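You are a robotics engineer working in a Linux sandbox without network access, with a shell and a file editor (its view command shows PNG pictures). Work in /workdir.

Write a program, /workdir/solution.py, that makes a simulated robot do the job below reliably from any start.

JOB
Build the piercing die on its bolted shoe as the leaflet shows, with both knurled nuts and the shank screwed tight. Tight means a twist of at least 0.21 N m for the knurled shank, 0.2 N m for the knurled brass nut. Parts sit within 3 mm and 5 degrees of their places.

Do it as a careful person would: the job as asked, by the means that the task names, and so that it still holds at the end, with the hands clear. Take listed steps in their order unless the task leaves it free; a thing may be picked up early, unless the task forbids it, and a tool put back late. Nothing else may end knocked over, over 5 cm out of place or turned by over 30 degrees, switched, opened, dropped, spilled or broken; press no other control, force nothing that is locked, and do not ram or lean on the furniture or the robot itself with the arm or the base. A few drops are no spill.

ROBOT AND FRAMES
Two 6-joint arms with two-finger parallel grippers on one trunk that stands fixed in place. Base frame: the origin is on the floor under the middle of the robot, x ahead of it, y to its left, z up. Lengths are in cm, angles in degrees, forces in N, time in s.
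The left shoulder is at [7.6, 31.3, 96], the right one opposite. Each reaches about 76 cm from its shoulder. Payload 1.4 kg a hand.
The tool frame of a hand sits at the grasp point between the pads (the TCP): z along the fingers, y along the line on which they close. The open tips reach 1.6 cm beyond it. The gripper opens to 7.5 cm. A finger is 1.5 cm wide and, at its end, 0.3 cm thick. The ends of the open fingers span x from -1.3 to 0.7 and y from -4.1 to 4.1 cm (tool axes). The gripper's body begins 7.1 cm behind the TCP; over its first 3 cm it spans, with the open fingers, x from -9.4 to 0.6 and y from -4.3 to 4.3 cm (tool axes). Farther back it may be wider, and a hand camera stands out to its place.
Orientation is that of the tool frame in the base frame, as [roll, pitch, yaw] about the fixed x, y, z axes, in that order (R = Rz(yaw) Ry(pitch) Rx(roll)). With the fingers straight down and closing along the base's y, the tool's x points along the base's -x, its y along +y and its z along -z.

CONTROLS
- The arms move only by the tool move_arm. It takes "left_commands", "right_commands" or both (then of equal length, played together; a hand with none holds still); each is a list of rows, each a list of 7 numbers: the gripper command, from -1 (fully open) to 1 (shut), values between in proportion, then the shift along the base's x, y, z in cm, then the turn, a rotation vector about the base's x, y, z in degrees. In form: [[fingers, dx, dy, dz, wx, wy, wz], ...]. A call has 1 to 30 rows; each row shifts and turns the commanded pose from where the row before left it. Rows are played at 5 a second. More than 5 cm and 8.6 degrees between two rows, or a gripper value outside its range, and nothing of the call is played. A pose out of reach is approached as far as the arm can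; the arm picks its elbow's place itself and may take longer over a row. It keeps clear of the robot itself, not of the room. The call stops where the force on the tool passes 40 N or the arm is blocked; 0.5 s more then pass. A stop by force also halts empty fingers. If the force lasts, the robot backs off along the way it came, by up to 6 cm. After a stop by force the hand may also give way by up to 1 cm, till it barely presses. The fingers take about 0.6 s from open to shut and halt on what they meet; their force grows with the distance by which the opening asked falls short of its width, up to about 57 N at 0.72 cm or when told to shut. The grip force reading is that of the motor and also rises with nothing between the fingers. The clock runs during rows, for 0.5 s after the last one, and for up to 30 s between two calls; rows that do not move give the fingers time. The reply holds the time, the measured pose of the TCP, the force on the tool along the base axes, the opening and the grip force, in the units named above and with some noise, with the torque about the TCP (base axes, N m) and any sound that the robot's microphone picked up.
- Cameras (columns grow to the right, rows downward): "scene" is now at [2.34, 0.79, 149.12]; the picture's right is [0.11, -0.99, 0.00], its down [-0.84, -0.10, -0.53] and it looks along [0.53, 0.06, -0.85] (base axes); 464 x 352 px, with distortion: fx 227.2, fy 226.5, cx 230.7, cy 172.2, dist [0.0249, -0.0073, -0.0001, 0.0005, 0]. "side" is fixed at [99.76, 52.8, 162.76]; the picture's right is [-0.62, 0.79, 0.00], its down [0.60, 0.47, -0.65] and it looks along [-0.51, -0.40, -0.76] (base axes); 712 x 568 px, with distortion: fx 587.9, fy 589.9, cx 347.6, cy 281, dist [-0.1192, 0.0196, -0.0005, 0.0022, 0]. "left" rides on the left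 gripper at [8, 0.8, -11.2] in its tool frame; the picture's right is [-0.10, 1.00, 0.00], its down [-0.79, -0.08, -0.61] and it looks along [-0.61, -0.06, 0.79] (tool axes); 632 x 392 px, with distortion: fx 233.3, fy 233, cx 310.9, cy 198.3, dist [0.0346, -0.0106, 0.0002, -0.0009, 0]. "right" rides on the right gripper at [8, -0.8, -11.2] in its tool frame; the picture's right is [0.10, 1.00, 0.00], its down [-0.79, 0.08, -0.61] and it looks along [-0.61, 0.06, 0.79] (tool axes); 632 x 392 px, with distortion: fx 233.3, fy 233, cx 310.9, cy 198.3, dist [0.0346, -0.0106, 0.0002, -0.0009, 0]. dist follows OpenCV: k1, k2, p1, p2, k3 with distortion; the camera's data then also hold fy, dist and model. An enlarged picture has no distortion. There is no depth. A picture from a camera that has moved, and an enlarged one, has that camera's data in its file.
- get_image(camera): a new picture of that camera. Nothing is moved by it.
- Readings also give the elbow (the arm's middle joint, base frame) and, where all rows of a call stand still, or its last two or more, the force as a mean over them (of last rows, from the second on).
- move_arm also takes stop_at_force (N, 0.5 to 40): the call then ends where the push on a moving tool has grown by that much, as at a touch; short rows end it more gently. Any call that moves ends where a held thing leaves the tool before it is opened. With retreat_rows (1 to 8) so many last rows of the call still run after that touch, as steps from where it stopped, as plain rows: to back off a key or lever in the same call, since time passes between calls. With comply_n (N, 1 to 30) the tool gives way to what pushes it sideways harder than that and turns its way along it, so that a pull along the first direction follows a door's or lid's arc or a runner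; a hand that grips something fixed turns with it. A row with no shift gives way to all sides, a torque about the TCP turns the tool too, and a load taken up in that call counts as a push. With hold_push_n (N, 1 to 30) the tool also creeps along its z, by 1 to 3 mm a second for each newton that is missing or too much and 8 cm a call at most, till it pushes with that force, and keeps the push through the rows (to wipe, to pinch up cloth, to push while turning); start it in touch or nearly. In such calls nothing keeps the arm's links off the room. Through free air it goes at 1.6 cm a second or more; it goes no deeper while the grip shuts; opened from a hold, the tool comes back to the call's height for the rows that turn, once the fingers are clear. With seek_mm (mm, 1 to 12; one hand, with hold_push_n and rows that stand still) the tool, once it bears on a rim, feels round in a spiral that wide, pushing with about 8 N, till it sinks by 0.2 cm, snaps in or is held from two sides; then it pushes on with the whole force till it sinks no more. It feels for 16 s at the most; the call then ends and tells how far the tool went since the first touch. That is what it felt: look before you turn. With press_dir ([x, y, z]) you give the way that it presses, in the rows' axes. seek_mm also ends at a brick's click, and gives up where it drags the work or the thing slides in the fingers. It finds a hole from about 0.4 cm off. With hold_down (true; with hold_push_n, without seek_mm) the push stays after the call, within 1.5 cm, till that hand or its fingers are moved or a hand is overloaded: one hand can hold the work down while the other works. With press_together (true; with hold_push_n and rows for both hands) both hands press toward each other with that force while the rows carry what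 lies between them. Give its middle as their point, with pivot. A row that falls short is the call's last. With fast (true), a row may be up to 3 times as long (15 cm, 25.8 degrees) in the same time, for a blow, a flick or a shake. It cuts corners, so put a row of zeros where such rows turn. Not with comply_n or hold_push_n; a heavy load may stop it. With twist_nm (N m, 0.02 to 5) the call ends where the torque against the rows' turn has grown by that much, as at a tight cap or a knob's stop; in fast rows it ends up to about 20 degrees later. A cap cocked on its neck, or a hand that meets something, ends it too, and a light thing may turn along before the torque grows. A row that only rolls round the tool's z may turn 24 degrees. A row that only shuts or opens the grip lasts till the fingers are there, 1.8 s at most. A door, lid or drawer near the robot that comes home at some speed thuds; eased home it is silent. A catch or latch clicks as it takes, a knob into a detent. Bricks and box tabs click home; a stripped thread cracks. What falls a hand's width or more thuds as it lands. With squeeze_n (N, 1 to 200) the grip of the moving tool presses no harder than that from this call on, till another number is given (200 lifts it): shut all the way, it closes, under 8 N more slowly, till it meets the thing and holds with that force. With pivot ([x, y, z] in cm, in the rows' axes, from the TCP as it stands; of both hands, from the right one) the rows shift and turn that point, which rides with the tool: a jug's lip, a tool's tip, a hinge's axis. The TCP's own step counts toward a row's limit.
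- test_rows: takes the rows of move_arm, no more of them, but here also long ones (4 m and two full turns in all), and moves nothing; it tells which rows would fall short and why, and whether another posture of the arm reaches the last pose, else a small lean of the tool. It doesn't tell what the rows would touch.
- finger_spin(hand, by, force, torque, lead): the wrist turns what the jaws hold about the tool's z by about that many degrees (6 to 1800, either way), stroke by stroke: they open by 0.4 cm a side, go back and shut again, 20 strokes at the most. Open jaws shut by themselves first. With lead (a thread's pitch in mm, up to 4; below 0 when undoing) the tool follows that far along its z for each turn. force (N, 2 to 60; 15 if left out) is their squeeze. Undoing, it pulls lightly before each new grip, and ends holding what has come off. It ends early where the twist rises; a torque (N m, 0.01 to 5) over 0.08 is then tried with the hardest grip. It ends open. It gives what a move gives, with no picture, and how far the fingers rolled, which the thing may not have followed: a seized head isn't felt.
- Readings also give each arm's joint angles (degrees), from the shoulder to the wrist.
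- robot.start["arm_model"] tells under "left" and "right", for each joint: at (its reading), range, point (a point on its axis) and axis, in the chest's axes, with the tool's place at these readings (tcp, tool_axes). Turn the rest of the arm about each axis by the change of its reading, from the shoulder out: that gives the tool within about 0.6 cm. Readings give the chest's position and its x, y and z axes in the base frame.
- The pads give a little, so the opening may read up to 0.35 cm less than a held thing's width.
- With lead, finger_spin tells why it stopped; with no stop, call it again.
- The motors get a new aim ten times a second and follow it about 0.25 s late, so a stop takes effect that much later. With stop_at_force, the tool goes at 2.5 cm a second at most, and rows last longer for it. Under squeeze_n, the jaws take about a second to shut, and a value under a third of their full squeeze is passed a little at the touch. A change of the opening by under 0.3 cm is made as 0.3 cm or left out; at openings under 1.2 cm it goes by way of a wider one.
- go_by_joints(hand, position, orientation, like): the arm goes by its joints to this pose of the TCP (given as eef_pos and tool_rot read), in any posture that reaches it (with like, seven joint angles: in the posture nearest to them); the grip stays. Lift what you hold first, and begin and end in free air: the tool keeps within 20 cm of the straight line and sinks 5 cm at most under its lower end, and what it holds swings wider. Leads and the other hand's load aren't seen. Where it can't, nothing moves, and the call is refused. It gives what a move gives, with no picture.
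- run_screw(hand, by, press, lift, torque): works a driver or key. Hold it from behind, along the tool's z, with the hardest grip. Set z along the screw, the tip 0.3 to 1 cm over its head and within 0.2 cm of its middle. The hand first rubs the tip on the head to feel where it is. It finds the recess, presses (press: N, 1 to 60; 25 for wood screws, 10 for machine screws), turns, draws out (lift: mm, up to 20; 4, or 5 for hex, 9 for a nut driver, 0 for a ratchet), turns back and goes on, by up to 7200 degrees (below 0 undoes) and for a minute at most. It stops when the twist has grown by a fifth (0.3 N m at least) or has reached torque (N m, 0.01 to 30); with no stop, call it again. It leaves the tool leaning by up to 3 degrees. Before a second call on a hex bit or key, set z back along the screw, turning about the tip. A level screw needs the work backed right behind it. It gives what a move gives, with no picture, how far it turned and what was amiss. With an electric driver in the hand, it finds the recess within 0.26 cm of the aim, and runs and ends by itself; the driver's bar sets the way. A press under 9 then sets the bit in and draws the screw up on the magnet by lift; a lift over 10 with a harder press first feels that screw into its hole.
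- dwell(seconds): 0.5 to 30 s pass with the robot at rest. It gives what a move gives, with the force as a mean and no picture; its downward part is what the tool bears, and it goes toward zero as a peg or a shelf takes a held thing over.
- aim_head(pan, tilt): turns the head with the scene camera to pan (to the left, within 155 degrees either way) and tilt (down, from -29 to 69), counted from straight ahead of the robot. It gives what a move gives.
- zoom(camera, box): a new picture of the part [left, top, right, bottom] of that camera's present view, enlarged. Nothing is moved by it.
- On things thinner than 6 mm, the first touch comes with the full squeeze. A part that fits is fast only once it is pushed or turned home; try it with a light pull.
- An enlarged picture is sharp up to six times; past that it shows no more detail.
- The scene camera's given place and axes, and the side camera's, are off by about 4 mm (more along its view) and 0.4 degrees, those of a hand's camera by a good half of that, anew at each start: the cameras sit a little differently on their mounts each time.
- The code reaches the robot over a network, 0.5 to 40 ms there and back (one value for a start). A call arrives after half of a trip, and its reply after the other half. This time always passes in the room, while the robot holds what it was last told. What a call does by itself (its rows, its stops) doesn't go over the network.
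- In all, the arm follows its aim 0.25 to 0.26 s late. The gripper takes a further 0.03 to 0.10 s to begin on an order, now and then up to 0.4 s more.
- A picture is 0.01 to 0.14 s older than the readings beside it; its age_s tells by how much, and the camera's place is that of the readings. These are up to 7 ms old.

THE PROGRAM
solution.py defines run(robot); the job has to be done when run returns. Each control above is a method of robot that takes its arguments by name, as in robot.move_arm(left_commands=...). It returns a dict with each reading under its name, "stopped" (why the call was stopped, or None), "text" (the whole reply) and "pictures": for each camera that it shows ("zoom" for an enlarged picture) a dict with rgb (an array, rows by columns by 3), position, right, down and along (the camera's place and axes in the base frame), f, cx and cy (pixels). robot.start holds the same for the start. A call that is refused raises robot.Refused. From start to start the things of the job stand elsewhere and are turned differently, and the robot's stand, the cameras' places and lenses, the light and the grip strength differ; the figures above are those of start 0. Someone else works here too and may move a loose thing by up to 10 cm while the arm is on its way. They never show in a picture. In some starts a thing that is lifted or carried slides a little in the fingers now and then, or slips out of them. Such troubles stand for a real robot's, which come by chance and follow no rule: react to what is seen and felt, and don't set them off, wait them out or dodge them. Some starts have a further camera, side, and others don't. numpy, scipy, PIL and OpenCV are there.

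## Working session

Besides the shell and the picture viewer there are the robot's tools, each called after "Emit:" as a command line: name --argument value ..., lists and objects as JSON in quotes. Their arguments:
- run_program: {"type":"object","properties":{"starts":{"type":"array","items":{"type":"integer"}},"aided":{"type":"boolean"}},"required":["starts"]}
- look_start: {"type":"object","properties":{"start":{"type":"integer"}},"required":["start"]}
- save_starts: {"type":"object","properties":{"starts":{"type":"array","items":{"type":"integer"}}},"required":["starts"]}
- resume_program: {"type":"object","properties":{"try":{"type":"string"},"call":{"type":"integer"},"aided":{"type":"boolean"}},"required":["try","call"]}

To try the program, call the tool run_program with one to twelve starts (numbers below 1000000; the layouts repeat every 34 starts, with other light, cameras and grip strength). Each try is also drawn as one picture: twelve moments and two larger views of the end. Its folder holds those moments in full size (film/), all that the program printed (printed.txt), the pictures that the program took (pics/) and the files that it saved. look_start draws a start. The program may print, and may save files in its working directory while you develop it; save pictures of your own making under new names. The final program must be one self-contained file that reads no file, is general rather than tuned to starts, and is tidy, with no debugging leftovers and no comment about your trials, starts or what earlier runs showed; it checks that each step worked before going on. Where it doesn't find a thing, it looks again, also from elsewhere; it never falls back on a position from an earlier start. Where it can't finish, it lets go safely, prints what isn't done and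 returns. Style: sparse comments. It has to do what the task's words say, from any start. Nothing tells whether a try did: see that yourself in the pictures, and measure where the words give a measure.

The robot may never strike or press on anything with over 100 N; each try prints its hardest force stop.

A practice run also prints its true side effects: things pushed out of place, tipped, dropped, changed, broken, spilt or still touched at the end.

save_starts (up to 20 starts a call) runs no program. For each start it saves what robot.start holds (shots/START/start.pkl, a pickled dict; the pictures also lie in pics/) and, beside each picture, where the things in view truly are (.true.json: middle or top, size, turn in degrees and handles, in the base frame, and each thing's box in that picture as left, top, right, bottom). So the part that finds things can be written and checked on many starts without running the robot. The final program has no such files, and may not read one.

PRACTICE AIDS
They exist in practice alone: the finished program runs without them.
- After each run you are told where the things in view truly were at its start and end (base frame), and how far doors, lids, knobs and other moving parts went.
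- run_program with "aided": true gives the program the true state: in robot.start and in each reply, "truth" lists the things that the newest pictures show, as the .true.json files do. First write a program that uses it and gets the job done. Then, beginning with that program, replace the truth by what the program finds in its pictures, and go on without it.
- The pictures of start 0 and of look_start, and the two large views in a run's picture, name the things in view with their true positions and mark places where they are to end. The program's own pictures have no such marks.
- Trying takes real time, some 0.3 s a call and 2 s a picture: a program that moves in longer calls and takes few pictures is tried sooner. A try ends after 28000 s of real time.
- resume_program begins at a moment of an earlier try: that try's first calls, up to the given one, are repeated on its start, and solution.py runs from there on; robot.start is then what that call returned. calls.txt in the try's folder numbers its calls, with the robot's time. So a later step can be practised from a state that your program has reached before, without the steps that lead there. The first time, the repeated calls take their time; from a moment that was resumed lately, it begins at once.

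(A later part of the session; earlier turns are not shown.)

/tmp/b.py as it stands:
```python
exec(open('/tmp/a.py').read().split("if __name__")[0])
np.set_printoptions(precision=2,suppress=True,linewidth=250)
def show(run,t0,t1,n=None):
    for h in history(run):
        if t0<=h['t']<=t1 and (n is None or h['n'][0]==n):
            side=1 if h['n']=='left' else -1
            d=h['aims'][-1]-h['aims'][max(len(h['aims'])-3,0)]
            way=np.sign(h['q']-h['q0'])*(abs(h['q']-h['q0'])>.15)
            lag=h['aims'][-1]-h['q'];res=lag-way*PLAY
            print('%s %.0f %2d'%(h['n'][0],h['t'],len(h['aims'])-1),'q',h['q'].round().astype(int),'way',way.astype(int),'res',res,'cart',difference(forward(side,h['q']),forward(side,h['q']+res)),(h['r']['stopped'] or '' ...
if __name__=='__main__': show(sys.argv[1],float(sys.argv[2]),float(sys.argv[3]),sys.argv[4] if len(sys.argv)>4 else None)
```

```bash
cd /workdir; awk '$1>=596 && $1<=660' runs/016_start9/log.txt | cut -c1-230 | head -70; python3 /tmp/b.py 016_start9 750 765 r | cut -c1-200
```

```text
596 682   gripped 2.33 52.7 [ 0.17 -0.06  0.11  0.1   0.03 -0.08]
597 683       move [ 0 -1 -1  1  0  0] lag [-0.03 -0.02 -0.66  0.73  0.09  0.04] bias [-1.38  1.53 -0.21 -0.73  1.76 -1.5 ] play [0.13 1.03 0.31 0.31 0.35 0.33] e 58 
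598 687       move [ 1  1  1 -1  1  1] lag [-0.21  2.24 -4.37  2.25 -0.27  0.1 ] bias [-1.18  0.12  1.88 -2.    1.99 -1.59] play [0.13 1.07 0.27 0.28 0.34 0.33] e 61 
600 687   seat look 0.87 0.89 0.82 held [-0.01 -0.01 -0.04 -1.18 -0.07 -0.  ] hand [ 0.01 -0.01 -0.1  -0.08  0.16  0.16]
601 689       move [-1  1 -1 -1  1 -1] lag [-0.12  0.54 -1.29 -0.2   0.44 -0.11] bias [-1.11 -0.1   2.   -1.92  1.77 -1.53] play [0.14 1.08 0.29 0.28 0.35 0.34] e 62 
603 689   seat look 0.89 0.90 0.83 held [-0.   -0.    0.   -0.12 -0.14 -0.  ] hand [-0.    0.   -0.04 -0.19  0.01  0.07]
603 689   hover [-0.48 -0.37 -0.14 -0.9   0.43 -0.05] 9.5
604 690       move [ 0  0  0 -1  0 -1] lag [ 0.04 -0.01 -1.95  1.16 -0.01 -0.15] bias [-1.11 -0.1   2.   -2.    1.77 -1.48] play [0.14 1.08 0.27 0.28 0.35 0.34] e 63 [0 0 1 0 0 0]
605 691       move [ 0 -1  0 -1  0 -1] lag [-0.04 -0.23 -0.9  -0.18  0.1   0.25] bias [-1.11 -0.02  2.   -1.95  1.77 -1.55] play [0.14 1.09 0.26 0.28 0.35 0.34] e 64 [0 0 1 0 0 0]
606 692       move [ 0 -1  0 -1  0  0] lag [-0.    0.03 -0.81 -0.36 -0.   -0.1 ] bias [-1.11 -0.03  2.   -1.88  1.77 -1.55] play [0.14 1.09 0.25 0.28 0.35 0.34] e 65 [0 0 1 0 0 0]
607 692       move [ 0 -1  0 -1  0  0] lag [-0.02  0.06 -0.97 -0.14  0.08 -0.02] bias [-1.11 -0.04  2.   -1.85  1.77 -1.55] play [0.14 1.09 0.25 0.28 0.35 0.34] e 65 [0 0 1 0 0 0]
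608 694       move [ 0  1 -1  1  0 -1] lag [-0.02  0.02 -1.15  0.49 -0.04  0.08] bias [-1.11 -0.05  2.   -1.95  1.77 -1.57] play [0.14 1.09 0.27 0.3  0.35 0.34] e 64 
608 694   steered [-0.36 -0.2  -0.58  0.19  0.03 -1.69] 4.7
609 695       move [0 1 0 0 0 0] lag [ 0.25  0.56 -1.48  2.05 -0.11 -0.07] bias [-1.11 -0.05  2.   -1.95  1.77 -1.57] play [0.14 1.09 0.27 0.3  0.35 0.34] e 65 [-1  0  1 -1  0  0]
609 695   dipped [-0.16 -0.09 -0.56  0.68 -0.86 -1.7 ]
610 696       move [ 0 -1 -1  1  0  0] lag [ 0.08  0.4  -1.92  0.63  0.03  0.  ] bias [-1.11 -0.12  2.   -2.    1.77 -1.57] play [0.14 1.07 0.31 0.32 0.35 0.34] e 65 
611 696   check nut 0.90 [-0.01 -0.01  0.75  0.4  -0.07 -0.  ] hand [ 0.03 -0.03 -0.02  0.11  0.02 -0.04]
611 696 checkpoint {'move_arm': (395, 1766), 'zoom': (208, 213), 'aim_head': (4, 8), 'get_image': (4, 4)} cpu 69
611 696   SCREW right 29 tilt 45 elbow 59
612 700       move [-1  1  1 -1  1  1] lag [-0.08 -1.45  2.3  -3.08  0.51 -0.86] bias [-1.04  0.72  1.09 -0.13  1.33 -0.83] play [0.14 1.04 0.32 0.34 0.35 0.33] e 55 
613 700   check nut 0.80 [ 0.01 -0.01  0.78  0.16 -0.17  0.  ] hand [ 0.02 -0.03  0.14 -0.03 -0.12 -0.15]
614 702       move [-1  1  1 -1  1 -1] lag [ 0.03 -0.97  2.06 -1.72  0.03 -0.18] bias [-1.05  1.11  0.45  0.59  1.31 -0.74] play [0.14 1.02 0.33 0.35 0.35 0.33] e 56 
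615 702   check nut 0.78 [ 0.01 -0.01  0.76  0.29 -0.21  0.  ] hand [-0.02  0.03  0.01  0.03 -0.13  0.24]
616 704       move [ 1  1 -1  1 -1 -1] lag [-0.28  3.92 -8.77  9.11  0.6  -1.05] bias [-1.05  1.11  0.45  0.59  1.31 -0.74] play [0.14 1.02 0.33 0.35 0.35 0.33] e 69 
616 704   stroke 1 0  torque 0.18 2.43 21.8 [-0.28  3.92 -8.77  9.11  0.6  -1.05]
617 707       move [-1  1 -1  1  1  1] lag [-0.14 -0.59  1.09 -0.78  0.08 -0.13] bias [-1.05  1.11  0.45  0.59  1.31 -0.74] play [0.14 1.02 0.33 0.35 0.35 0.33] e 57 
618 707   check nut 0.77 [ 0.   -0.    0.74  0.22 -0.18  0.  ] hand [ 0.05  0.03  0.04  0.12 -0.19 -0.  ]
619 710       move [ 1  1 -1  1 -1 -1] lag [-0.19  3.88 -8.43  8.87  0.67 -1.06] bias [-1.05  1.11  0.45  0.59  1.31 -0.74] play [0.14 1.02 0.33 0.35 0.35 0.33] e 68 
619 710   stroke 2 0  torque 0.18 2.38 16.1 [-0.19  3.88 -8.43  8.87  0.67 -1.06]
620 712       move [-1  1 -1  1  1  1] lag [-0.17 -0.17  0.38 -0.06  0.23  0.1 ] bias [-1.05  1.11  0.45  0.59  1.31 -0.74] play [0.14 1.02 0.33 0.35 0.35 0.33] e 58 
621 712   check nut 0.75 [-0.    0.    0.69  0.21 -0.11  0.  ] hand [-0.03 -0.03 -0.05 -0.16  0.15 -0.17]
622 716       move [ 1  1 -1  1 -1 -1] lag [-0.21  3.61 -7.94  8.17  0.86 -0.66] bias [-1.05  1.11  0.45  0.59  1.31 -0.74] play [0.14 1.02 0.33 0.35 0.35 0.33] e 69 
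622 716   stroke 3 0  torque 0.11 2.4 20.7 [-0.21  3.61 -7.94  8.17  0.86 -0.66]
623 718       move [-1  1 -1  1  1  1] lag [-0.03  0.04 -0.07  0.4   0.06  0.22] bias [-1.05  1.11  0.45  0.59  1.31 -0.74] play [0.14 1.02 0.33 0.35 0.35 0.33] e 58 
624 718   check nut 0.76 [-0.01 -0.    0.66  0.3  -0.31 -0.  ] hand [-0.02  0.06 -0.04  0.05 -0.01  0.03]
625 721       move [ 1  1 -1  1 -1 -1] lag [-0.28  3.75 -8.24  8.77  1.02 -0.91] bias [-1.05  1.11  0.45  0.59  1.31 -0.74] play [0.14 1.02 0.33 0.35 0.35 0.33] e 69 
625 721   stroke 4 0  torque 0.16 2.43 21.6 [-0.28  3.75 -8.24  8.77  1.02 -0.91]
626 723       move [-1  1 -1  1  1  1] lag [-0.13 -0.42  0.63 -0.41  0.05 -0.04] bias [-1.05  1.11  0.45  0.59  1.31 -0.74] play [0.14 1.02 0.33 0.35 0.35 0.33] e 58 
627 723   check nut 0.75 [-0.   -0.    0.61  0.21 -0.23 -0.  ] hand [ 0.05  0.07  0.06  0.05 -0.3   0.14]
628 727       move [ 1  1 -1  1 -1 -1] lag [-0.16  3.89 -8.41  8.9   0.72 -0.59] bias [-1.05  1.11  0.45  0.59  1.31 -0.74] play [0.14 1.02 0.33 0.35 0.35 0.33] e 69 
628 727   stroke 5 0  torque 0.10 2.38 15.4 [-0.16  3.89 -8.41  8.9   0.72 -0.59]
629 729       move [-1  1 -1  1  1  1] lag [-0.13 -0.17  0.16  0.17  0.07  0.3 ] bias [-1.05  1.11  0.45  0.59  1.31 -0.74] play [0.14 1.02 0.33 0.35 0.35 0.33] e 58 
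630 729   check nut 0.75 [-0.02  0.    0.62  0.36 -0.04  0.  ] hand [-0.02  0.02  0.04  0.19  0.13  0.07]
631 732       move [ 1  1 -1  1 -1 -1] lag [-0.31  3.8  -8.1   8.46  1.01 -1.07] bias [-1.05  1.11  0.45  0.59  1.31 -0.74] play [0.14 1.02 0.33 0.35 0.35 0.33] e 68 
631 732   stroke 6 0  torque 0.19 2.41 20.9 [-0.31  3.8  -8.1   8.46  1.01 -1.07]
632 735       move [-1  1 -1  1  1  1] lag [-0.05 -0.1   0.03  0.22 -0.09  0.31] bias [-1.05  1.11  0.45  0.59  1.31 -0.74] play [0.14 1.02 0.33 0.35 0.35 0.33] e 59 
633 735   check nut 0.74 [-0.01 -0.    0.57  0.3  -0.1   0.  ] hand [ 0.    0.06  0.05  0.08 -0.01  0.11]
634 738       move [ 1  1 -1  1 -1 -1] lag [-0.21  3.85 -8.02  8.37  0.66 -0.76] bias [-1.05  1.11  0.45  0.59  1.31 -0.74] play [0.14 1.02 0.33 0.35 0.35 0.33] e 68 
634 738   stroke 7 0  torque 0.13 2.42 21.5 [-0.21  3.85 -8.02  8.37  0.66 -0.76]
635 741       move [-1  1 -1  1  1  1] lag [-0.02 -0.17  0.2   0.12 -0.13  0.29] bias [-1.05  1.11  0.45  0.59  1.31 -0.74] play [0.14 1.02 0.33 0.35 0.35 0.33] e 59 
636 741   check nut 0.74 [ 0.   -0.01  0.48  0.13 -0.25 -0.  ] hand [ 0.03  0.06  0.   -0.07 -0.25  0.09]
637 745       move [ 1  1 -1  1 -1 -1] lag [-0.34  3.81 -7.96  8.25  0.82 -0.68] bias [-1.05  1.11  0.45  0.59  1.31 -0.74] play [0.14 1.02 0.33 0.35 0.35 0.33] e 68 
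637 745   stroke 8 0  torque 0.12 2.37 15.9 [-0.34  3.81 -7.96  8.25  0.82 -0.68]
638 747       move [-1  1 -1  1  1  1] lag [-0.1  -0.43  0.79 -0.41 -0.06 -0.1 ] bias [-1.05  1.11  0.45  0.59  1.31 -0.74] play [0.14 1.02 0.33 0.35 0.35 0.33] e 58 
639 747   check nut 0.77 [ 0.01 -0.01  0.44  0.14 -0.31  0.  ] hand [-0.05  0.05 -0.01 -0.13 -0.21  0.09]
640 750       move [ 1  1 -1  1 -1 -1] lag [-0.18  4.08 -8.58  8.84  0.66 -0.77] bias [-1.05  1.11  0.45  0.59  1.31 -0.74] play [0.14 1.02 0.33 0.35 0.35 0.33] e 69 
640 750   stroke 9 0  torque 0.13 2.39 19.9 [-0.18  4.08 -8.58  8.84  0.66 -0.77]
641 753       move [-1  1 -1  1  1  1] lag [-0.21 -0.06  0.21  0.37  0.11  0.19] bias [-1.05  1.11  0.45  0.59  1.31 -0.74] play [0.14 1.02 0.33 0.35 0.35 0.33] e 58 
642 754       move [ 0  0  0  1 -1  0] lag [-0.05  0.03  0.95 -0.47  0.04  0.48] bias [-1.05  1.11 -0.42  1.04  1.26 -1.22] play [0.14 1.02 0.33 0.35 0.35 0.33] e 57 [ 0  0 -1  0  0 -1]
643 754       move [ 1  0  0  1 -1  1] lag [ 0.11 -0.01 -0.05  0.44  0.22  0.05] bias [-1.16  1.11 -0.42  0.82  1.15 -1.24] play [0.14 1.02 0.33 0.35 0.35 0.34] e 57 
644 754   check nut 0.75 [ 0.   -0.01  0.44  0.33 -0.15  0.  ] hand [ 0.07 -0.1   0.02  0.02 -0.05 -0.  ]
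645 757       move [ 1  1 -1  1 -1 -1] lag [-0.29  3.84 -8.6   8.77  0.64 -1.13] bias [-1.16  1.11 -0.42  0.82  1.15 -1.24] play [0.14 1.02 0.33 0.35 0.35 0.34] e 69 
645 757   stroke 10 0  torque 0.20 2.42 21.5 [-0.29  3.84 -8.6   8.77  0.64 -1.13]
646 760       move [-1  1 -1  1  1  1] lag [-0.19 -0.53  0.08 -0.2  -0.41 -0.48] bias [-1.16  1.11 -0.42  0.82  1.15 -1.24] play [0.14 1.02 0.33 0.35 0.35 0.34] e 59 
647 760       move [-1  0 -1  1  0  1] lag [-0.31  0.2  -0.57  0.11  0.07 -0.56] bias [-0.86  1.11 -0.03  0.73  1.15 -0.72] play [0.14 1.02 0.33 0.35 0.35 0.33] e 58 
648 760   check nut 0.74 [ 0.03 -0.01  0.36  0.15 -0.03  0.  ] hand [-0.11  0.31 -0.05 -0.15 -0.08  0.07]
649 764       move [ 1  1 -1  1 -1 -1] lag [-0.32  3.41 -8.05  8.86  0.34 -1.21] bias [-0.86  1.11 -0.03  0.73  1.15 -0.72] play [0.14 1.02 0.33 0.35 0.35 0.33] e 69 
649 764   stroke 11 0  torque 0.21 2.4 20.8 [-0.32  3.41 -8.05  8.86  0.34 -1.21]
650 766       move [-1  1 -1  1  1  1] lag [-0.04 -0.26 -0.16  0.11  0.05  0.28] bias [-0.86  1.11 -0.03  0.73  1.15 -0.72] play [0.14 1.02 0.33 0.35 0.35 0.33] e 59 
651 767       move [-1  0  0 -1  1  1] lag [-0.11  0.06  0.19  0.23  0.38  0.07] bias [-0.76  1.11 -0.03  0.55  0.78 -0.78] play [0.14 1.02 0.33 0.35 0.35 0.33] e 58 
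r 750  8 q [ 40  54  69  28 -40 -56] way [ 1 -1  1 -1 -1 -1] res [ 0.01  3.22 -5.3   4.93 -0.55 -2.36] cart [ 0.2   0.09 -0.69 -0.57  1.24 -1.83]  
r 753  8 q [22 59 58 38 40 56] way [-1  1 -1  1  1  1] res [-0.12  0.3  -2.83  1.53 -0.05 -1.83] cart [ 0.55  0.15  1.09  0.44  0.37 -1.41]  
r 754  1 q [22 59 57 39 39 55] way [ 0  0 -1  1 -1 -1] res [-0.11  0.46 -1.96  0.58  0.21 -1.38] cart [ 0.46  0.18  0.61  0.61  0.2  -0.99]  
r 754  1 q [23 59 57 39 38 56] way [ 1  0  0  0 -1  1] res [-0.1   0.39 -2.14  1.48  0.42 -1.51] cart [ 0.2   0.15  0.69  0.55  0.95 -1.01]  
r 757  8 q [ 40  54  69  28 -40 -56] way [ 1 -1  1 -1 -1 -1] res [ 0.    3.   -4.49  4.64 -0.41 -2.2 ] cart [-0.01 -0.05 -0.91 -0.8   1.57 -1.67]  
r 760  8 q [23 59 59 39 40 56] way [-1  1 -1  1  1  1] res [ 0.   -0.21 -2.    0.7  -0.41 -1.98] cart [ 0.59  0.2   1.16  0.32 -0.12 -1.55]  
r 760  1 q [22 59 58 39 40 57] way [ 0 -1 -1  1  0  1] res [-0.39  1.83 -2.73  1.05  0.23 -2.06] cart [ 0.42 -0.1  -0.33  0.21  1.69 -1.75]  
r 764  8 q [ 40  54  69  27 -40 -55] way [ 1 -1  1 -1 -1 -1] res [-0.32  2.63 -4.43  4.87 -0.71 -2.82] cart [ 0.2  -0.37 -0.59 -0.5   1.21 -2.56]  
```

```bash
cd /workdir; for s in 6 9; do grep -B5 "did not get around" runs/016_start$s/log.txt | grep "before grip" ; done; echo; for s in 2 4 5 7; do grep "before grip" runs/015_start$s/log.txt | sed 's/.*\[//; s/\]//' | awk '{printf "%.2f ", sqrt($1*$1+$2*$2+$3*$3)}'; echo; done;  awk '$1>=648 && $1<=662' runs/016_start14/log.txt | cut -c1-210
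```

```text
216 239   before grip [ 0.46  0.59  0.67  1.05 -1.07  0.01]
248 262   before grip [ 0.44  0.58  0.74  0.63 -0.54  0.13]
280 286   before grip [ 0.54  0.68  0.79  1.03 -0.85  0.06]
1816 1693   before grip [ 1.42 -0.97  0.16 -1.33 -1.89 -0.48]
318 336   before grip [ 0.4   0.5   0.69 -0.96  1.22 -0.11]
351 362   before grip [ 0.43  0.47  0.76 -0.66  1.49 -0.56]
857 1050   before grip [ 0.21 -0.06  0.82  0.15  1.02 -0.13]
888 1068   before grip [ 0.05 -0.02  0.76  0.14  1.33 -0.7 ]
1234 1417   before grip [-0.77  0.26 -0.    0.69  1.94 -0.23]
1265 1433   before grip [-0.79  0.28  0.04  0.74  1.82 -0.04]

0.09 0.12 0.06 0.25 1.79 0.10 0.09 0.11 0.05 0.03 0.55 0.37 0.08 0.08 0.03 0.16 0.06 0.22 0.23 0.13 0.12 0.10 
0.29 0.04 0.07 0.13 0.08 0.14 0.24 0.49 0.05 0.07 0.07 0.05 0.04 0.18 0.43 0.15 0.10 0.04 0.11 0.32 0.10 0.16 
0.13 0.11 0.13 0.10 0.11 0.18 0.13 0.12 0.09 0.08 0.12 0.32 0.07 0.13 0.14 0.13 0.04 0.08 0.51 0.05 0.12 0.15 
0.19 0.08 0.06 0.11 0.04 0.06 0.08 0.08 0.01 0.12 0.16 0.08 0.05 0.07 0.08 0.13 0.05 0.03 0.09 0.04 0.11 0.07 
648 862       move [ 1 -1  1 -1 -1 -1] lag [ 0.07 -0.28  1.67 -2.02  0.01 -0.17] bias [-0.65  2.    0.33  0.18  1.43 -0.12] play [0.11 1.21 0.44 0.46 0.26 0.34] e 75 
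648 862   lowered [-0.09  0.01  0.35  0.09  0.71  0.09] 
649 863       move [ 0  1  1 -1  1 -1] lag [-0.05 -0.13  2.11 -2.37  0.29  0.03] bias [-0.65  2.    0.33  0.18  1.43 -0.12] play [0.11 1.21 0.44 0.46 0.26 0.34] e 75 
649 863   lowered [ 0.09 -0.04  0.   -0.03  0.37  0.  ] 
650 864       move [ 0 -1 -1  1  0  0] lag [-0.04 -0.74  0.23 -0.26  0.44 -0.07] bias [-0.65  2.    0.25  0.29  1.17 -0.12] play [0.11 1.22 0.44 0.46 0.25 0.34] e 72 [ 0  0  0  0 -1  0]
651 864   check punch 0.83 [ 0.01 -0.01  0.    0.07  0.15 -0.  ] hand [ 0.02  0.05  0.06 -0.16 -0.08  0.08]
651 864 checkpoint {'move_arm': (430, 2294), 'zoom': (217, 250), 'aim_head': (2, 5), 'get_image': (2, 2)} cpu 97
651 864 checkpoint {'move_arm': (430, 2294), 'zoom': (217, 250), 'aim_head': (2, 5), 'get_image': (2, 2)} cpu 97
651 864 DISC 0 left cost 0.2 tilt 0 elbow 94/66 [37.39  2.24 74.  ] [0. 0. 1.] final
652 869       move [-1  1  1 -1  1 -1] lag [ 0.58 -2.06  1.05  1.13 -1.07 -2.29] bias [-1.2   2.   -0.35 -0.56  2.    1.89] play [0.11 1.12 0.45 0.45 0.24 0.35] e 91 
653 869   look disc 0.95 body [-0.   -0.03 -0.   -0.01  0.04  0.  ] hand [-0.    0.01  0.12  0.06 -0.17  0.  ]
654 870       move [ 1 -1  1 -1 -1 -1] lag [ 0.42 -0.28  0.18  0.21 -0.69 -0.12] bias [-1.42  2.   -0.42 -0.65  2.    1.96] play [0.13 1.14 0.45 0.45 0.27 0.35] e 93 
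655 870   look disc 0.90 body [ 0.01  0.01 -0.    0.01  0.04  0.  ] hand [-0.06 -0.12  0.03 -0.05 -0.15  0.  ]
656 871    >> move_arm stopped in row 3 (left hand): the force on the tool passed its limit at 40 N (the readings are from after the stop); the commanded pose is now the measured one | left joints allow a turn 
657 872       resync [-0.67  0.06 -1.22  2.28 -0.18  0.3 ]
657 872       move [ 1  0  0 -1 -1 -1] lag [-1.31  2.   -0.12 -0.39  1.66  1.65] bias [-1.42  2.   -0.42 -0.65  2.    1.96] play [0.13 1.14 0.45 0.45 0.27 0.35] e 93 [ 0 -1  0  0  0  0]
658 873       resync [ 0.14 -0.69  0.09 -0.63 -0.5  -0.67]
658 873       move [-1  1  0 -1  1  1] lag [-0.47  0.27 -0.79 -0.28 -0.06 -0.2 ] bias [-1.42  2.   -0.42 -0.65  2.    1.96] play [0.13 1.14 0.45 0.45 0.27 0.35] e 94 [0 0 1 0 0 0]
659 873       move [-1  0  0 -1 -1  0] lag [ 0.25  0.14  0.04 -0.26 -0.14  0.14] bias [-1.67  2.   -0.42 -0.43  2.    1.96] play [0.13 1.14 0.45 0.45 0.27 0.35] e 94 
659 873   before grip [-0.17 -0.1   0.12 -0.64  0.97 -0.4 ]
660 875   gripped 5.02 54.0 [-0.07 -0.25  0.13 -0.7   0.91 -0.61]
661 876       move [ 0 -1 -1  1  0  0] lag [ 0.02 -0.49  0.51  0.28 -0.04  0.63] bias [-1.67  2.   -0.78 -0.56  2.    1.36] play [0.13 1.14 0.45 0.46 0.27 0.35] e 91 [ 0  0  0  0  0 -1]
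```

```bash
cd /workdir; for s in 14 9 6; do echo; grep "HOLDER off\|NUDGE\|nudged" runs/016_start$s/log.txt | cut -c1-170; done;  awk '$1>=1452 && $1<=1462' runs/016_start9/log.txt | cut -c1-420
```

```text
579 791   HOLDER off [ 0.09  0.12 -0.  ]
610 824   HOLDER off [0.12 0.16 0.02]
774 1065   HOLDER off [-0.3   0.42 -0.1 ]
774 1065   NUDGE left [ 1.   -0.04 -0.  ] [54.57 24.77 84.1 ] tilt 15 elbow 71
779 1071   nudged 0.93 [-0.34  0.45 -0.08] [-0.58  0.13 -0.3  -0.03 -0.21  0.2 ]
781 1073   nudged 1.38 [-0.31  0.36 -0.05] [-0.7   0.09 -0.19 -0.21 -1.11  0.26]
783 1076   nudged 1.74 [-0.24  0.25 -0.05] [-0.98  0.13 -0.1  -0.14 -1.49  0.23]
785 1079   nudged 2.00 [-0.21  0.16 -0.04] [-1.07  0.11  0.02 -0.09 -1.82  0.16]
787 1082   nudged 2.15 [-0.16  0.12 -0.05] [-1.05  0.07  0.04 -0.09 -1.95  0.19]
789 1085   nudged 2.30 [-0.13  0.01 -0.06] [-1.19  0.11  0.11 -0.04 -1.9   0.16]
792 1089   HOLDER off [-0.15  0.07 -0.07]

1080 1273   HOLDER off [ 0.01 -0.05 -0.09]
1186 1364   HOLDER off [ 0.01 -0.01  0.01]
1454 1740   HOLDER off [-0.33  0.35 -0.02]
1454 1740   NUDGE left [ 1.   -0.04 -0.  ] [58.63  5.83 84.06] tilt 30 elbow 58
1461 1752   nudged 0.83 [-0.32  0.33 -0.  ] [0.27 1.86 7.09 0.12 0.3  1.95]
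1463 1753   nudged 1.17 [-0.33  0.33  0.  ] [0.32 1.84 7.1  0.1  0.29 1.94]
1465 1754   nudged 1.50 [-0.32  0.33  0.  ] [0.32 1.83 7.1  0.1  0.31 1.92]
1467 1755   nudged 1.83 [-0.34  0.33  0.  ] [0.31 1.82 7.11 0.11 0.25 1.89]
1469 1757   nudged 2.16 [-0.33  0.33  0.01] [0.31 1.82 7.1  0.11 0.27 1.9 ]
1471 1758   nudged 2.49 [-0.33  0.33  0.  ] [0.31 1.82 7.09 0.1  0.27 1.9 ]
1473 1759   nudged 2.82 [-0.33  0.33  0.  ] [0.32 1.82 7.09 0.1  0.27 1.9 ]
1475 1760   nudged 3.15 [-0.32  0.33  0.  ] [0.31 1.82 7.09 0.1  0.27 1.9 ]
1478 1763   HOLDER off [-0.33  0.34 -0.  ]
1478 1763   NUDGE left [ 1.   -0.04  0.  ] [58.64  5.82 84.07] tilt 30 elbow 58
1485 1773   nudged 0.83 [-0.4   0.29  0.03] [-0.56  0.4  -0.15  0.1   0.    0.42]
1487 1776   nudged 1.12 [-0.33  0.27  0.01] [-0.69  0.25  0.04  0.16 -0.63  0.58]
1489 1777   nudged 1.39 [-0.32  0.25  0.  ] [-0.82  0.13  0.2  -0.18 -1.12  0.33]
1491 1779   nudged 1.64 [-0.31  0.2   0.01] [-0.99  0.09  0.32 -0.1  -0.96  0.42]
1493 1781   nudged 1.83 [-0.27  0.19  0.  ] [-1.06  0.04  0.43 -0.28 -1.43  0.36]
1495 1783   nudged 2.02 [-0.24  0.14 -0.  ] [-1.17  0.06  0.56 -0.54 -1.82  0.49]
1497 1785   nudged 2.17 [-0.23  0.13 -0.  ] [-1.2   0.07  0.6  -0.61 -2.03  0.44]
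1499 1787   nudged 2.32 [-0.19  0.08  0.  ] [-1.27  0.07  0.64 -0.5  -2.05  0.69]
1501 1789   nudged 2.47 [-0.15  0.1  -0.  ] [-1.34  0.08  0.74 -0.6  -2.36  0.59]
1503 1791   nudged 2.62 [-0.11  0.06 -0.  ] [-1.38  0.08  0.75 -0.61 -2.4   0.56]
1506 1794   HOLDER off [-0.    0.06 -0.  ]

1633 1473   HOLDER off [ 0.06  0.   -0.05]
1714 1546   HOLDER off [-0.   -0.06 -0.07]
1722 1557   HOLDER off [ 0.04 -0.22 -0.18]
1722 1557   NUDGE right [ 1.    0.01 -0.  ] [ 49.48 -14.64  83.96] tilt 15 elbow 93
1728 1576   nudged 0.65 [-0.04 -0.13 -0.09] [-0.5  -0.    0.15 -0.02 -0.03  0.14]
1730 1578   nudged 0.80 [-0.01 -0.14 -0.05] [-0.76 -0.09  0.02 -0.25  0.17  0.14]
1732 1579   nudged 0.95 [-0.05 -0.17 -0.08] [-0.9  -0.04 -0.03  0.32  0.    0.27]
1734 1580   nudged 1.12 [-0.07 -0.17 -0.06] [-0.92  0.   -0.03  0.12  0.1   0.06]
1736 1581   nudged 1.29 [ 0.09 -0.28 -0.08] [-1.07 -0.02  0.04  0.4  -0.44 -0.03]
1738 1584   nudged 1.57 [ 0.03 -0.22 -0.07] [-1.3  -0.05  0.14  0.51 -0.59 -0.04]
1740 1586   nudged 1.79 [ 0.04 -0.32 -0.08] [-1.36 -0.07  0.23  0.53 -0.74 -0.01]
1742 1588   nudged 2.11 [ 0.03 -0.25 -0.07] [-1.38 -0.06  0.23  0.58 -1.21  0.08]
1744 1591   nudged 2.36 [ 0.08 -0.36 -0.07] [-1.64 -0.1   0.37  0.66 -1.53 -0.08]
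1746 1594   nudged 2.72 [ 0.02 -0.26 -0.05] [-1.68 -0.11  0.43  0.66 -1.98  0.05]
1748 1597   nudged 2.98 [ 0.06 -0.34 -0.06] [-1.76 -0.09  0.49  1.02 -2.39 -0.19]
1750 1600   nudged 3.33 [-0.01 -0.22 -0.03] [-1.84 -0.09  0.6   1.04 -3.24 -0.34]
1753 1604   HOLDER off [ 0.02 -0.26 -0.05]
1753 1604   NUDGE right [1.   0.02 0.  ] [ 48.99 -14.52  84.01] tilt 15 elbow 94
1755 1612   HOLDER off [-0.11  0.18 -0.11]
1755 1612   NUDGE right [-1.    0.02  0.  ] [ 40.98 -14.41  84.  ] tilt 0 elbow 97
1760 1619   nudged 0.69 [-0.15  0.12 -0.11] [ 0.73 -0.06 -0.1  -0.34  0.    0.43]
1762 1620   nudged 0.84 [-0.12  0.07 -0.09] [ 0.84 -0.11 -0.02 -0.39 -0.19  0.06]
1764 1622   nudged 0.99 [-0.08  0.02 -0.1 ] [ 0.88 -0.13  0.05 -0.34  0.28  0.22]
1767 1624   HOLDER off [-0.06 -0.   -0.08]
1778 1642   HOLDER off [ 0.   -0.06  0.06]
1452 1735   check shank 0.69 [-0.03  0.02  0.07  0.32  0.24 -0.  ] hand [-0.11  0.18 -0.12 -0.04 -0.11  0.16]
1452 1735 checkpoint {'move_arm': (947, 6234), 'zoom': (487, 535), 'aim_head': (9, 20), 'get_image': (9, 9)} cpu 238
1453 1740    >> move_arm None | right hand out of reach, approached as far as the arm can: row 10 (row 10: joint 4 at its end (1 is at the shoulder); short by 0.7 cm and 7.0 degrees) / right joints allow a turn about the tool's z of: [110.0, -130.0] / stops so far: 2, the hardest at 48 N
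1453 1740       resync [ 0.99 -6.37 -6.69 10.02 11.31 67.98]
1453 1740       move [-1 -1  1 -1  1  1] lag [-14.43  -9.57  31.69 -13.96  37.58  75.88] bias [-0.66 -2.    2.   -2.    1.83 -0.71] play [0.11 1.09 0.39 0.44 0.4  0.33] e 20 
1454 1740   HOLDER off [-0.33  0.35 -0.02]
1454 1740   NUDGE left [ 1.   -0.04 -0.  ] [58.63  5.83 84.06] tilt 30 elbow 58
1455 1742    >> move_arm None | right hand out of reach, approached as far as the arm can: row 1 (row 1: joint 4 at its end (1 is at the shoulder); short by 0.6 cm and 4.0 degrees) / right joints allow a turn about the tool's z of: [110.0, -120.0] / stops so far: 2, the hardest at 48 N
1456 1744       resync [-39.16 -42.01   5.42  23.37   3.32 -94.06]
1456 1744       move [-1 -1  1 -1  1  1] lag [-112.05  -49.2    57.51    1.2    18.82   15.24] bias [-0.66 -2.    2.   -2.    1.83 -0.71] play [0.11 1.09 0.39 0.44 0.4  0.33] e 43 
1457 1749    >> move_arm None | left hand out of reach, approached as far as the arm can: row 27 (row 27: the arm would meet the other arm; short by 1.4 cm and 2.0 degrees) / left joints allow a turn about the tool's z of: [0.0, -160.0] / stops so far: 2, the hardest at 48 N
1457 1749       resync [-0.26 -1.93 -4.24 -0.23 -0.4  -1.89]
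1457 1749       move [-1  1  1 -1  1 -1] lag [-1.77  1.33  7.37 -9.17 -0.07 -0.09] bias [-0.54  0.27  0.24 -0.21  0.58  0.2 ] play [0.12 0.95 0.33 0.35 0.36 0.38] e 46 
1459 1751    >> move_arm None | left hand out of reach, approached as far as the arm can: row 1 (row 1: the arm would meet the other arm; short by 2.2 cm and 1.0 degrees) / left joints allow a turn about the tool's z of: [0.0, -160.0] / stops so far: 2, the hardest at 48 N
1459 1751       resync [-0.34 -2.13 -7.11 -0.04 -0.26 -2.24]
1459 1751       move [-1  1  1 -1  0 -1] lag [ -1.99   2.8   11.13 -14.2   -0.05  -0.26] bias [-0.54  0.27  0.24 -0.21  0.58  0.2 ] play [0.12 0.95 0.33 0.35 0.36 0.38] e 46 
1460 1752    >> move_arm None | left hand out of reach, approached as far as the arm can: row 1 (row 1: the arm would meet the other arm; short by 3.4 cm and 2.0 degrees) / left joints allow a turn about the tool's z of: [0.0, -160.0] / stops so far: 2, the hardest at 48 N
1460 1752       move [-1  1  1 -1  1  1] lag [ -2.4    0.61  15.23 -16.09   0.16   0.17] bias [-0.54  0.27  0.24 -0.21  0.58  0.2 ] play [0.12 0.95 0.33 0.35 0.36 0.38] e 46 
1461 1752   nudged 0.83 [-0.32  0.33 -0.  ] [0.27 1.86 7.09 0.12 0.3  1.95]
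1462 1753    >> move_arm None | left hand out of reach, approached as far as the arm can: row 1 (row 1: the arm would meet the other arm; short by 0.9 cm and 1.0 degrees) / left joints allow a turn about the tool's z of: [0.0, -160.0] / stops so far: 2, the hardest at 48 N
1462 1753       move [-1  1  1 -1  1  1] lag [ -2.63  -0.25  16.9  -16.91   0.38   0.4 ] bias [-0.54  0.27  0.24 -0.21  0.58  0.2 ] play [0.12 0.95 0.33 0.35 0.36 0.38] e 46 
```

```bash
cd /workdir; cat tools/tr.py; ls runs/016_start6/tr | awk -F_ '$1>=1720 && $1<=1770' | grep jpg | tr '\n' ' '; SC=1 python3 tools/tr.py 016_start6 1722 1730 1744 1753 1755 1764
```

```text
import sys;sys.path.insert(0,'/workdir/tools')
from common import *
run=sys.argv[1];fs=[f for a in sys.argv[2:] for f in sorted(glob.glob('/workdir/runs/%s/tr/%04d_*.jpg'%((a.split(':')[0],int(a.split(':')[1])) if ':' in a else (run,int(a)))))]
print([f.split('/')[-1] for f in fs]);montage([cv2.imread(f)[...,::-1] for f in fs],2,sc=float(os.environ.get('SC',1)))
1722_check.jpg 1725_assembly.jpg 1728_assembly.jpg 1730_assembly.jpg 1732_assembly.jpg 1734_assembly.jpg 1736_assembly.jpg 1738_assembly.jpg 1740_assembly.jpg 1742_assembly.jpg 1744_assembly.jpg 1746_assembly.jpg 1748_assembly.jpg 1750_assembly.jpg 1753_assembly.jpg 1755_assembly.jpg 1757_assembly.jpg 1760_assembly.jpg 1762_assembly.jpg 1764_assembly.jpg 1767_assembly.jpg 1769_check.jpg ['1722_check.jpg', '1730_assembly.jpg', '1744_assembly.jpg', '1753_assembly.jpg', '1755_assembly.jpg', '1764_assembly.jpg']
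```

View /workdir/pics/m.png

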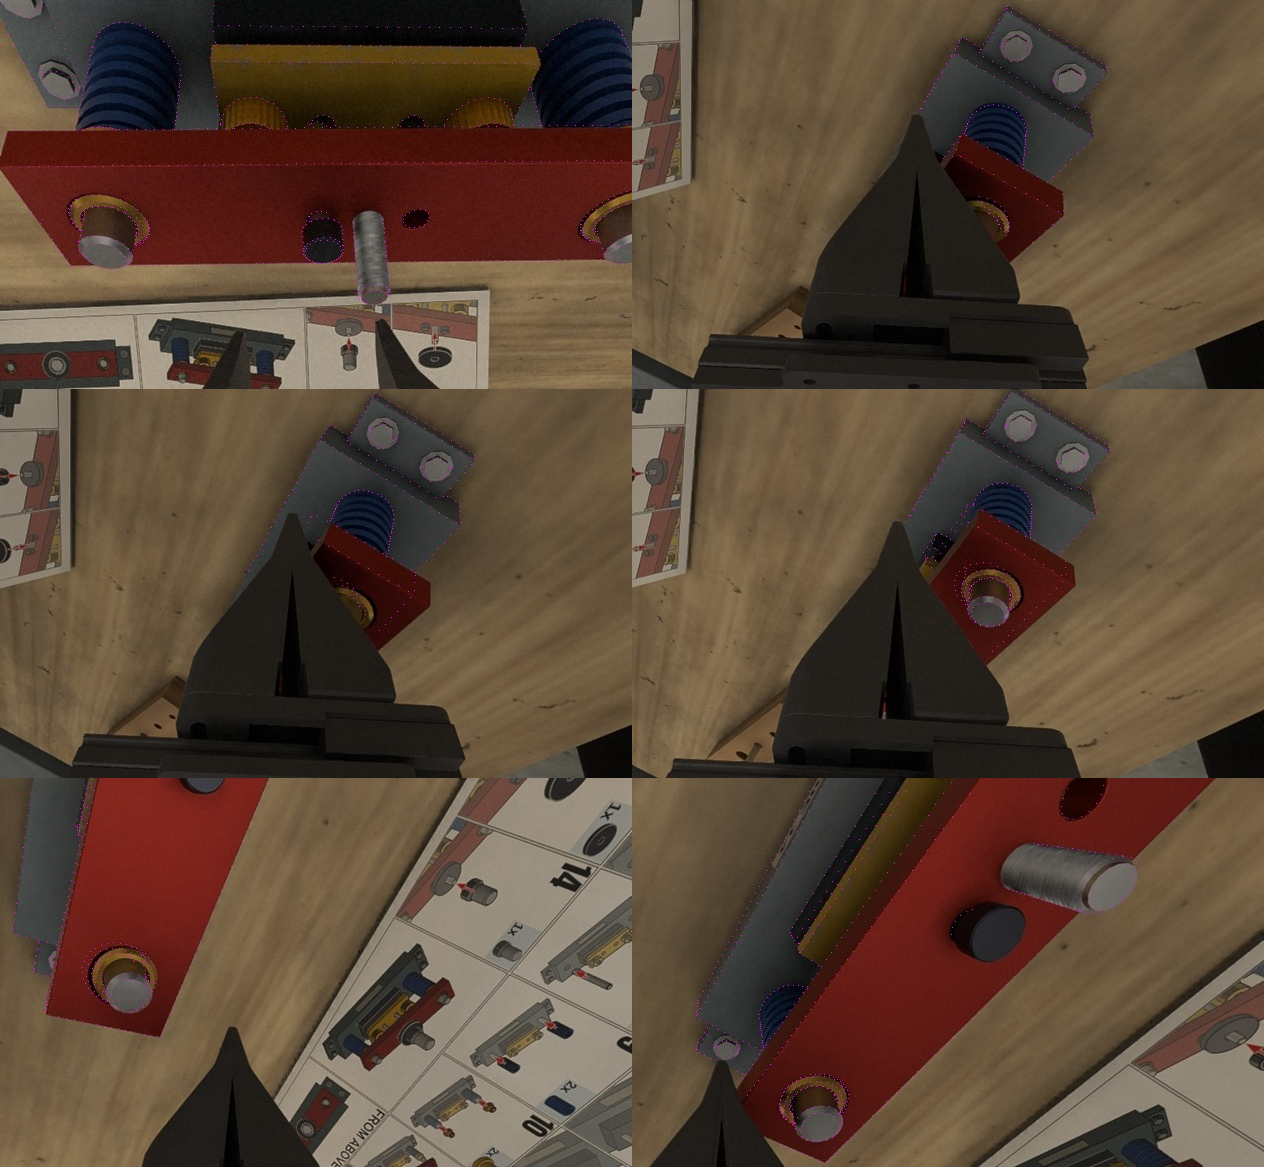

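```bash
cd /workdir; sed -n 252,306p src/a_geom.py; sed -n 1,248p src/c_fit.py
```

```text
class Body:
    """A shape at a pose. Once loosened, a fit may move it about its pivot, and its riders with it."""

    def __init__(self, shape, pose, riders=()):
        self.shape, self.pose, self.riders = shape, pose, riders
        self.give = self.expected = self.pivot = self.spread = None

    def loosen(self, give, pivot=None):
        self.give, self.expected = give, self.pose
        self.pivot = self.shape.middle if pivot is None else pivot
        return self

    def move_to(self, pose):
        move, self.pose = pose @ inv(self.pose), pose
        for rider in self.riders:
            rider.pose = move @ rider.pose
            if getattr(rider, 'expected', None) is not None:
                rider.expected = move @ rider.expected

    @property
    def name(self):
        return self.shape.name

    @property
    def position(self):
        return self.pose[:3, 3]

    @property
    def axis(self):
        return self.pose[:3, 2]

    @property
    def middle(self):
        return apply(self.pose, self.shape.middle)

    def points(self, count=None):
        return apply(self.pose, self.shape.skin[:count])

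    def distance(self, P):
        return self.shape.distance(apply(inv(self.pose), P))

    def edges(self, eye, step):
        eye = apply(inv(self.pose), eye)
        P, D = (np.vstack(v) for v in zip(*(e for s in self.shape.solids for e in s.edges(eye, step))))
        seen = ~np.any([crosses(s, P, eye, -.015) for s in self.shape.solids], 0)
        return P[seen], D[seen]

    def hides(self, P, eye, margin):
        way = unit(P - eye)
        near = norm(np.cross(self.middle - eye, way)) < self.shape.radius + .2
        if near.any():
            back = inv(self.pose)
            P, eye = apply(back, P[near]), apply(back, eye)
            near[near] = np.any([crosses(s, P, eye, margin) for s in self.shape.solids], 0)
        return near


# ---------------------------------------------------------------- fitting models to pictures

class View:
    """An undistorted picture and the pose of its camera."""

    def __init__(self, pic):
        self.f, self.centre = pic['f'], np.array([pic['cx'], pic['cy']])
        rgb = np.ascontiguousarray(pic['rgb'])
        if pic.get('dist') is not None:
            lens = np.array([[self.f, 0, pic['cx']], [0, pic.get('fy', self.f), pic['cy']], [0, 0, 1]])
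            square = np.array([[self.f, 0, pic['cx']], [0, self.f, pic['cy']], [0, 0, 1]])
            rgb = cv2.undistort(rgb, lens, np.array(pic['dist'], float), None, square)
        u, _, v = np.linalg.svd(np.c_[pic['right'], pic['down'], pic['along']])
        self.pose = frame(pic['position'], u @ v)
        self.rgb = rgb
        self.size = np.array(rgb.shape[1::-1])
        soft = cv2.GaussianBlur(rgb.astype(np.float32), (0, 0), .8)
        self.tones = cv2.transform(soft, np.array([[.33, .34, .33], [.75, -.75, 0], [.4, .4, -.8]]))
        rows = self.tones[::4]
        grain = np.median((norm(np.diff(rows, axis=1)) / (rows[:, 1:, 0] + 25))[rows[:, 1:, 0] > 0])
        self.faint = max(.012, 1.6 * grain)

    @property
    def eye(self):
        return self.pose[:3, 3]

    def project(self, P):
        C = apply(inv(self.pose), P)
        return C[..., :2] / np.maximum(C[..., 2:], 1e-3) * self.f + self.centre

    def ray(self, uv):
        uv = (np.asarray(uv, float) - self.centre) / self.f
        return np.concatenate([uv, np.ones(uv.shape[:-1] + (1,))], -1) @ self.pose[:3, :3].T

    def on_level(self, uv, z):
        d = self.ray(uv)
        return self.eye + d * ((z - self.eye[2]) / np.minimum(d[..., 2:], -1e-3))

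    def inside(self, uv, margin=3):
        return np.all((uv > margin) & (uv < self.size - 1 - margin), -1)

    def normals(self, P, D):
        along = unit(self.project(P + .01 * D) - self.project(P))
        return np.c_[-along[:, 1], along[:, 0]]

    @cached_property
    def edges(self):
        """Edge direction at doubled angle, saturated in contrast."""
        gx, gy = (cv2.Sobel(self.tones, -1, *d) for d in ((1, 0), (0, 1)))
        scale = (8 * (self.tones[..., 0] + 25)) ** 2
        xx, yy, xy = (np.einsum('ijk,ijk->ij', a, b) / scale for a, b in ((gx, gx), (gy, gy), (gx, gy)))
        around = cv2.GaussianBlur(xx + yy, (0, 0), 2.5)
        return np.dstack([xx - yy, 2 * xy]) / (.5 * (xx + yy) + around + np.float32(1.5 * self.faint) ** 2)[..., None]

    def nearest_edges(self, uv, n, reach):
        step = .5 if reach <= 4 else 1.0
        offsets = np.arange(-reach - 2 * step, reach + 2.1 * step, step)
        line = uv[:, None] + offsets[:, None] * n[:, None]
        along = 1.3 * np.c_[-n[:, 1], n[:, 0]][:, None]
        tones = sum(sample(self.tones, line + k * along) for k in (-1, 0, 1)) / 3
        slope = norm(tones[:, 2:] - tones[:, :-2]) / (2 * step)
        a, b, c = slope[:, :-2], slope[:, 1:-1], slope[:, 2:]
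        contrast = b / (tones[:, 2:-2, 0] + 25)
        place = offsets[2:-2] + step * .5 * (a - c) / np.minimum(a - 2 * b + c, -1e-6)
        clear = contrast ** 2 / (contrast ** 2 + (2 * self.faint) ** 2)
        merit = ((b >= a) & (b > c) & (contrast > self.faint)) * clear * np.exp(-(place / reach) ** 2 * 1.5)
        rows, best = np.arange(len(uv)), merit.argmax(1)
        found = merit[rows, best] > 0
        return np.where(found, place[rows, best], 0), found * clear[rows, best]


def sample(image, uv):
    shape = uv.shape[:-1]
    uv = uv.reshape(-1, 2).astype(np.float32)
    rows = np.zeros((len(uv) // 512 + 1, 512, 2), np.float32)
    rows.reshape(-1, 2)[:len(uv)] = uv
    got = cv2.remap(image, rows, None, cv2.INTER_LINEAR, borderMode=cv2.BORDER_REPLICATE)
    return got.reshape(len(rows) * 512, -1)[:len(uv)].reshape(shape + image.shape[2:])


def support(field, uv, n):
    """How well the edges of a picture run along model points with normals n, point by point."""
    both = sample(field, uv)
    return both[..., 0] * (n[:, 0] ** 2 - n[:, 1] ** 2) + both[..., 1] * 2 * n[:, 0] * n[:, 1]


def outline(view, body, others=(), spacing=4.0):
    """Points (body frame) on those edges of a body that a view shows, and the edges' directions."""
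    step = spacing * norm(body.middle - view.eye) / view.f
    P, D = body.edges(view.eye, step)
    W = apply(body.pose, P)
    keep = view.inside(view.project(W)) & ((W - view.eye) @ view.pose[:3, 2] > 2)
    P, D, W = P[keep], D[keep], W[keep]
    for other in others:
        if other is not body and len(P):
            keep = ~other.hides(W, view.eye, .1 if other.name == 'hand' else -.015)
            P, D, W = P[keep], D[keep], W[keep]
    return P, D


def drawn(view, body, P, D, pose=None):
    pose = body.pose if pose is None else pose
    W = apply(pose, P)
    return view.project(W), view.normals(W, D @ pose[:3, :3].T)


def match(view, body, others=()):
    """Mean edge support of a body as it is posed, and the number of points behind it."""
    P, D = outline(view, body, others, 2.5)
    if len(P) < 8:
        return 0.0, len(P)
    uv, n = drawn(view, body, P, D)
    return float(np.max([support(view.edges, uv + k * n, n) for k in (-.7, 0, .7)], 0).mean()), len(P)


def slide(field, uv, n, reach, blur):
    """Edge support for every shift of a drawn outline within reach (pixels)."""
    low = np.floor(uv.min(0)).astype(int) - int(2 * blur)
    size = np.ceil(uv.max(0)).astype(int) - low + 1 + int(2 * blur)
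    at = np.rint(uv - low).astype(int)
    stencil = np.zeros((size[1], size[0], 2), np.float32)
    np.add.at(stencil, (at[:, 1], at[:, 0]), np.c_[n[:, 0] ** 2 - n[:, 1] ** 2, 2 * n[:, 0] * n[:, 1]] / len(uv))
    move = np.float32([[1, 0, reach - low[0]], [0, 1, reach - low[1]]])
    window = cv2.warpAffine(field, move, tuple(int(s) for s in size + 2 * reach), flags=cv2.INTER_NEAREST)
    return cv2.matchTemplate(window, cv2.GaussianBlur(stencil, (0, 0), blur), cv2.TM_CCORR)


def peak(score):
    _, best, _, at = cv2.minMaxLoc(score)
    return best, np.array(at, float)


def likeliest(view, shape, poses, count, reach=2.5):
    """The few of many poses whose outlines fit a view best, each shifted level by up to so many cm to where it does."""
    scale, found = .4, []
    field = cv2.resize(view.edges, None, fx=scale, fy=scale, interpolation=cv2.INTER_AREA)
    for pose in poses:
        body = Body(shape, pose)
        P, D = outline(view, body)
        if len(P) > 15:
            uv, n = drawn(view, body, P, D)
            pixels = int(reach * scale * view.f / norm(body.middle - view.eye))
            score, at = peak(slide(field, (uv + .5) * scale - .5, n, pixels, 1.5))
            found.append((score, shifted(pose, view.on_level(view.project(body.middle) + (at - pixels) / scale, body.middle[2]) - body.middle)))
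    return [pose for _, pose in sorted(found, key=lambda hit: -hit[0])[:count]]


def offset(body):
    """Shift of the pivot and turn that have led a loosened body away from where it was expected."""
    return difference(body.expected, body.pose, body.pivot)


def sensitivity(view, W, n, body, movers):
    """How far points W of a body move in a picture, along n, for each shift and turn of the movers."""
    C = apply(inv(view.pose), W)
    pull = np.c_[n, -(n * C[:, :2]).sum(1) / C[:, 2]] * (view.f / C[:, 2:]) @ view.pose[:3, :3].T
    J = np.zeros((len(W), len(movers), 6))
    for k, mover in enumerate(movers):
        sign = int(mover is body or body in mover.riders) - int(view in mover.riders)
        if sign:
            J[:, k] = sign * np.c_[pull, np.radians(np.cross(W - apply(mover.pose, mover.pivot), pull))]
    return J.reshape(len(W), -1)


def advance(movers, step):
    for mover, d in zip(movers, step.reshape(-1, 6)):
        mover.move_to(nudged(mover.pose, d, apply(mover.pose, mover.pivot)))


def refine(views, bodies, others=(), reaches=(6, 4, 3, 2, 1.5, 1.5), hand=None):
    """Moves the loosened bodies, and the hand that the views ride on, till the bodies' edges lie on those of the views."""
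    movers = [b for b in [*bodies, hand] if b is not None and b.give is not None]
    prior = block_diag(*(np.linalg.inv(b.give) for b in movers))
    everything = [*bodies, *(o for o in others if o not in bodies)]
    for k, reach in enumerate(reaches):
        if k % 3 == 0:
            lines = [(v, b, *outline(v, b, everything)) for v in views for b in bodies]
        rows = [(np.zeros((1, len(prior))), [0.], [0.])]
        for view, body, P, D in lines:
            if len(P) >= 4:
                uv, n = drawn(view, body, P, D)
                miss, weight = view.nearest_edges(uv, n, reach)
                rows.append((sensitivity(view, apply(body.pose, P), n, body, movers), miss, weight / max(1, len(P) / 120)))
        J, miss, weight = (np.concatenate(v) for v in zip(*rows))
        back = -prior @ np.concatenate([offset(b) for b in movers])
        step, noise = np.zeros(len(prior)), max(.5, reach / 3)
        for _ in range(4):
            w = weight / (1 + ((miss - J @ step) / noise) ** 2) / (3 * noise) ** 2
            info = prior + J.T @ (J * w[:, None])
            step = np.linalg.solve(info, back + J.T @ (w * miss))
        advance(movers, step)
    spread = np.linalg.inv(info)
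    for k, mover in enumerate(movers):
        mover.spread = spread[6 * k:6 * k + 6, 6 * k:6 * k + 6]


def agreement(view, bodies, others):
    found = [match(view, b, [*bodies, *others]) for b in bodies]
    return sum(score * count for score, count in found) / max(sum(count for _, count in found), 40)


def lock_on(view, bodies, others=(), hand=None):
    """Searches a view over all the leeway of the bodies and the hand, fits there, and tells how well."""
    movers = [b for b in [*bodies, hand] if b is not None and b.give is not None]
    lines = [(b, *outline(view, b, [*bodies, *others])) for b in bodies]
    lines = [(*drawn(view, b, P, D), np.stack([sensitivity(view, apply(b.pose, P), np.tile(e, (len(P), 1)), b, movers)
                                               for e in np.eye(2)], 1)) for b, P, D in lines if len(P)]
    if sum(len(line[0]) for line in lines) < 15:
        return 0.0
    uv, n, G = (np.concatenate(v) for v in zip(*lines))
    give, mean = block_diag(*(b.give for b in movers)), G.mean(0)
    drift = mean @ give @ mean.T + np.eye(2)
    gain = give @ mean.T @ np.linalg.inv(drift)
    draws = np.random.default_rng(0).multivariate_normal(np.zeros(len(give)), give - gain @ mean @ give, 60, check_valid='ignore')
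    draws[0] = 0
    warp = np.sqrt(np.mean(((G @ draws.T) * n[..., None]).sum(1) ** 2))
    scale = float(np.clip(2 / warp, .25, .7))
    field = cv2.resize(view.edges, None, fx=scale, fy=scale, interpolation=cv2.INTER_AREA)
    reach = int(min(3.5 * np.sqrt(drift.diagonal().max()) + 4, 260) * scale)
    grid = np.stack(np.meshgrid(*[np.arange(-reach, reach + 1) / scale] * 2), -1)
    likely = np.exp(-((grid @ np.linalg.inv(drift)) * grid).sum(-1) / 40).astype(np.float32)
    peaks = []
    for draw in draws[:int(np.clip(8 * (warp * scale) ** 2, 4, 60))]:
        score, at = peak(slide(field, (uv + G @ draw + .5) * scale - .5, n, reach, 1.2) * likely)
        peaks.append((score, draw + gain @ (at - reach) / scale))
    things = movers + [rider for mover in movers for rider in mover.riders]

    def state():
        return [(thing, thing.pose, getattr(thing, 'expected', None)) for thing in things]

    def restore(saved):
        for thing, pose, expected in saved:
            thing.pose, thing.expected = pose, expected

    start, tried = state(), []
    for _, step in sorted(peaks, key=lambda p: -p[0])[:5] + [(0, 0 * draws[0])]:
        restore(start)
        advance(movers, step)
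        refine([view], bodies, others, (12, 9, 7, 5, 3, 2) if scale < .4 else (6, 4, 3, 2), hand)
        strain = sum(offset(b) @ np.linalg.solve(b.give, offset(b)) for b in movers if b is hand or len(movers) == 1)
        tried.append((agreement(view, bodies, others) - min(.004 * strain, .1), state()))
        if tried[-1][0] > .8:
            break
    score, best = max(tried, key=lambda t: t[0])
    restore(best)
    return score
```

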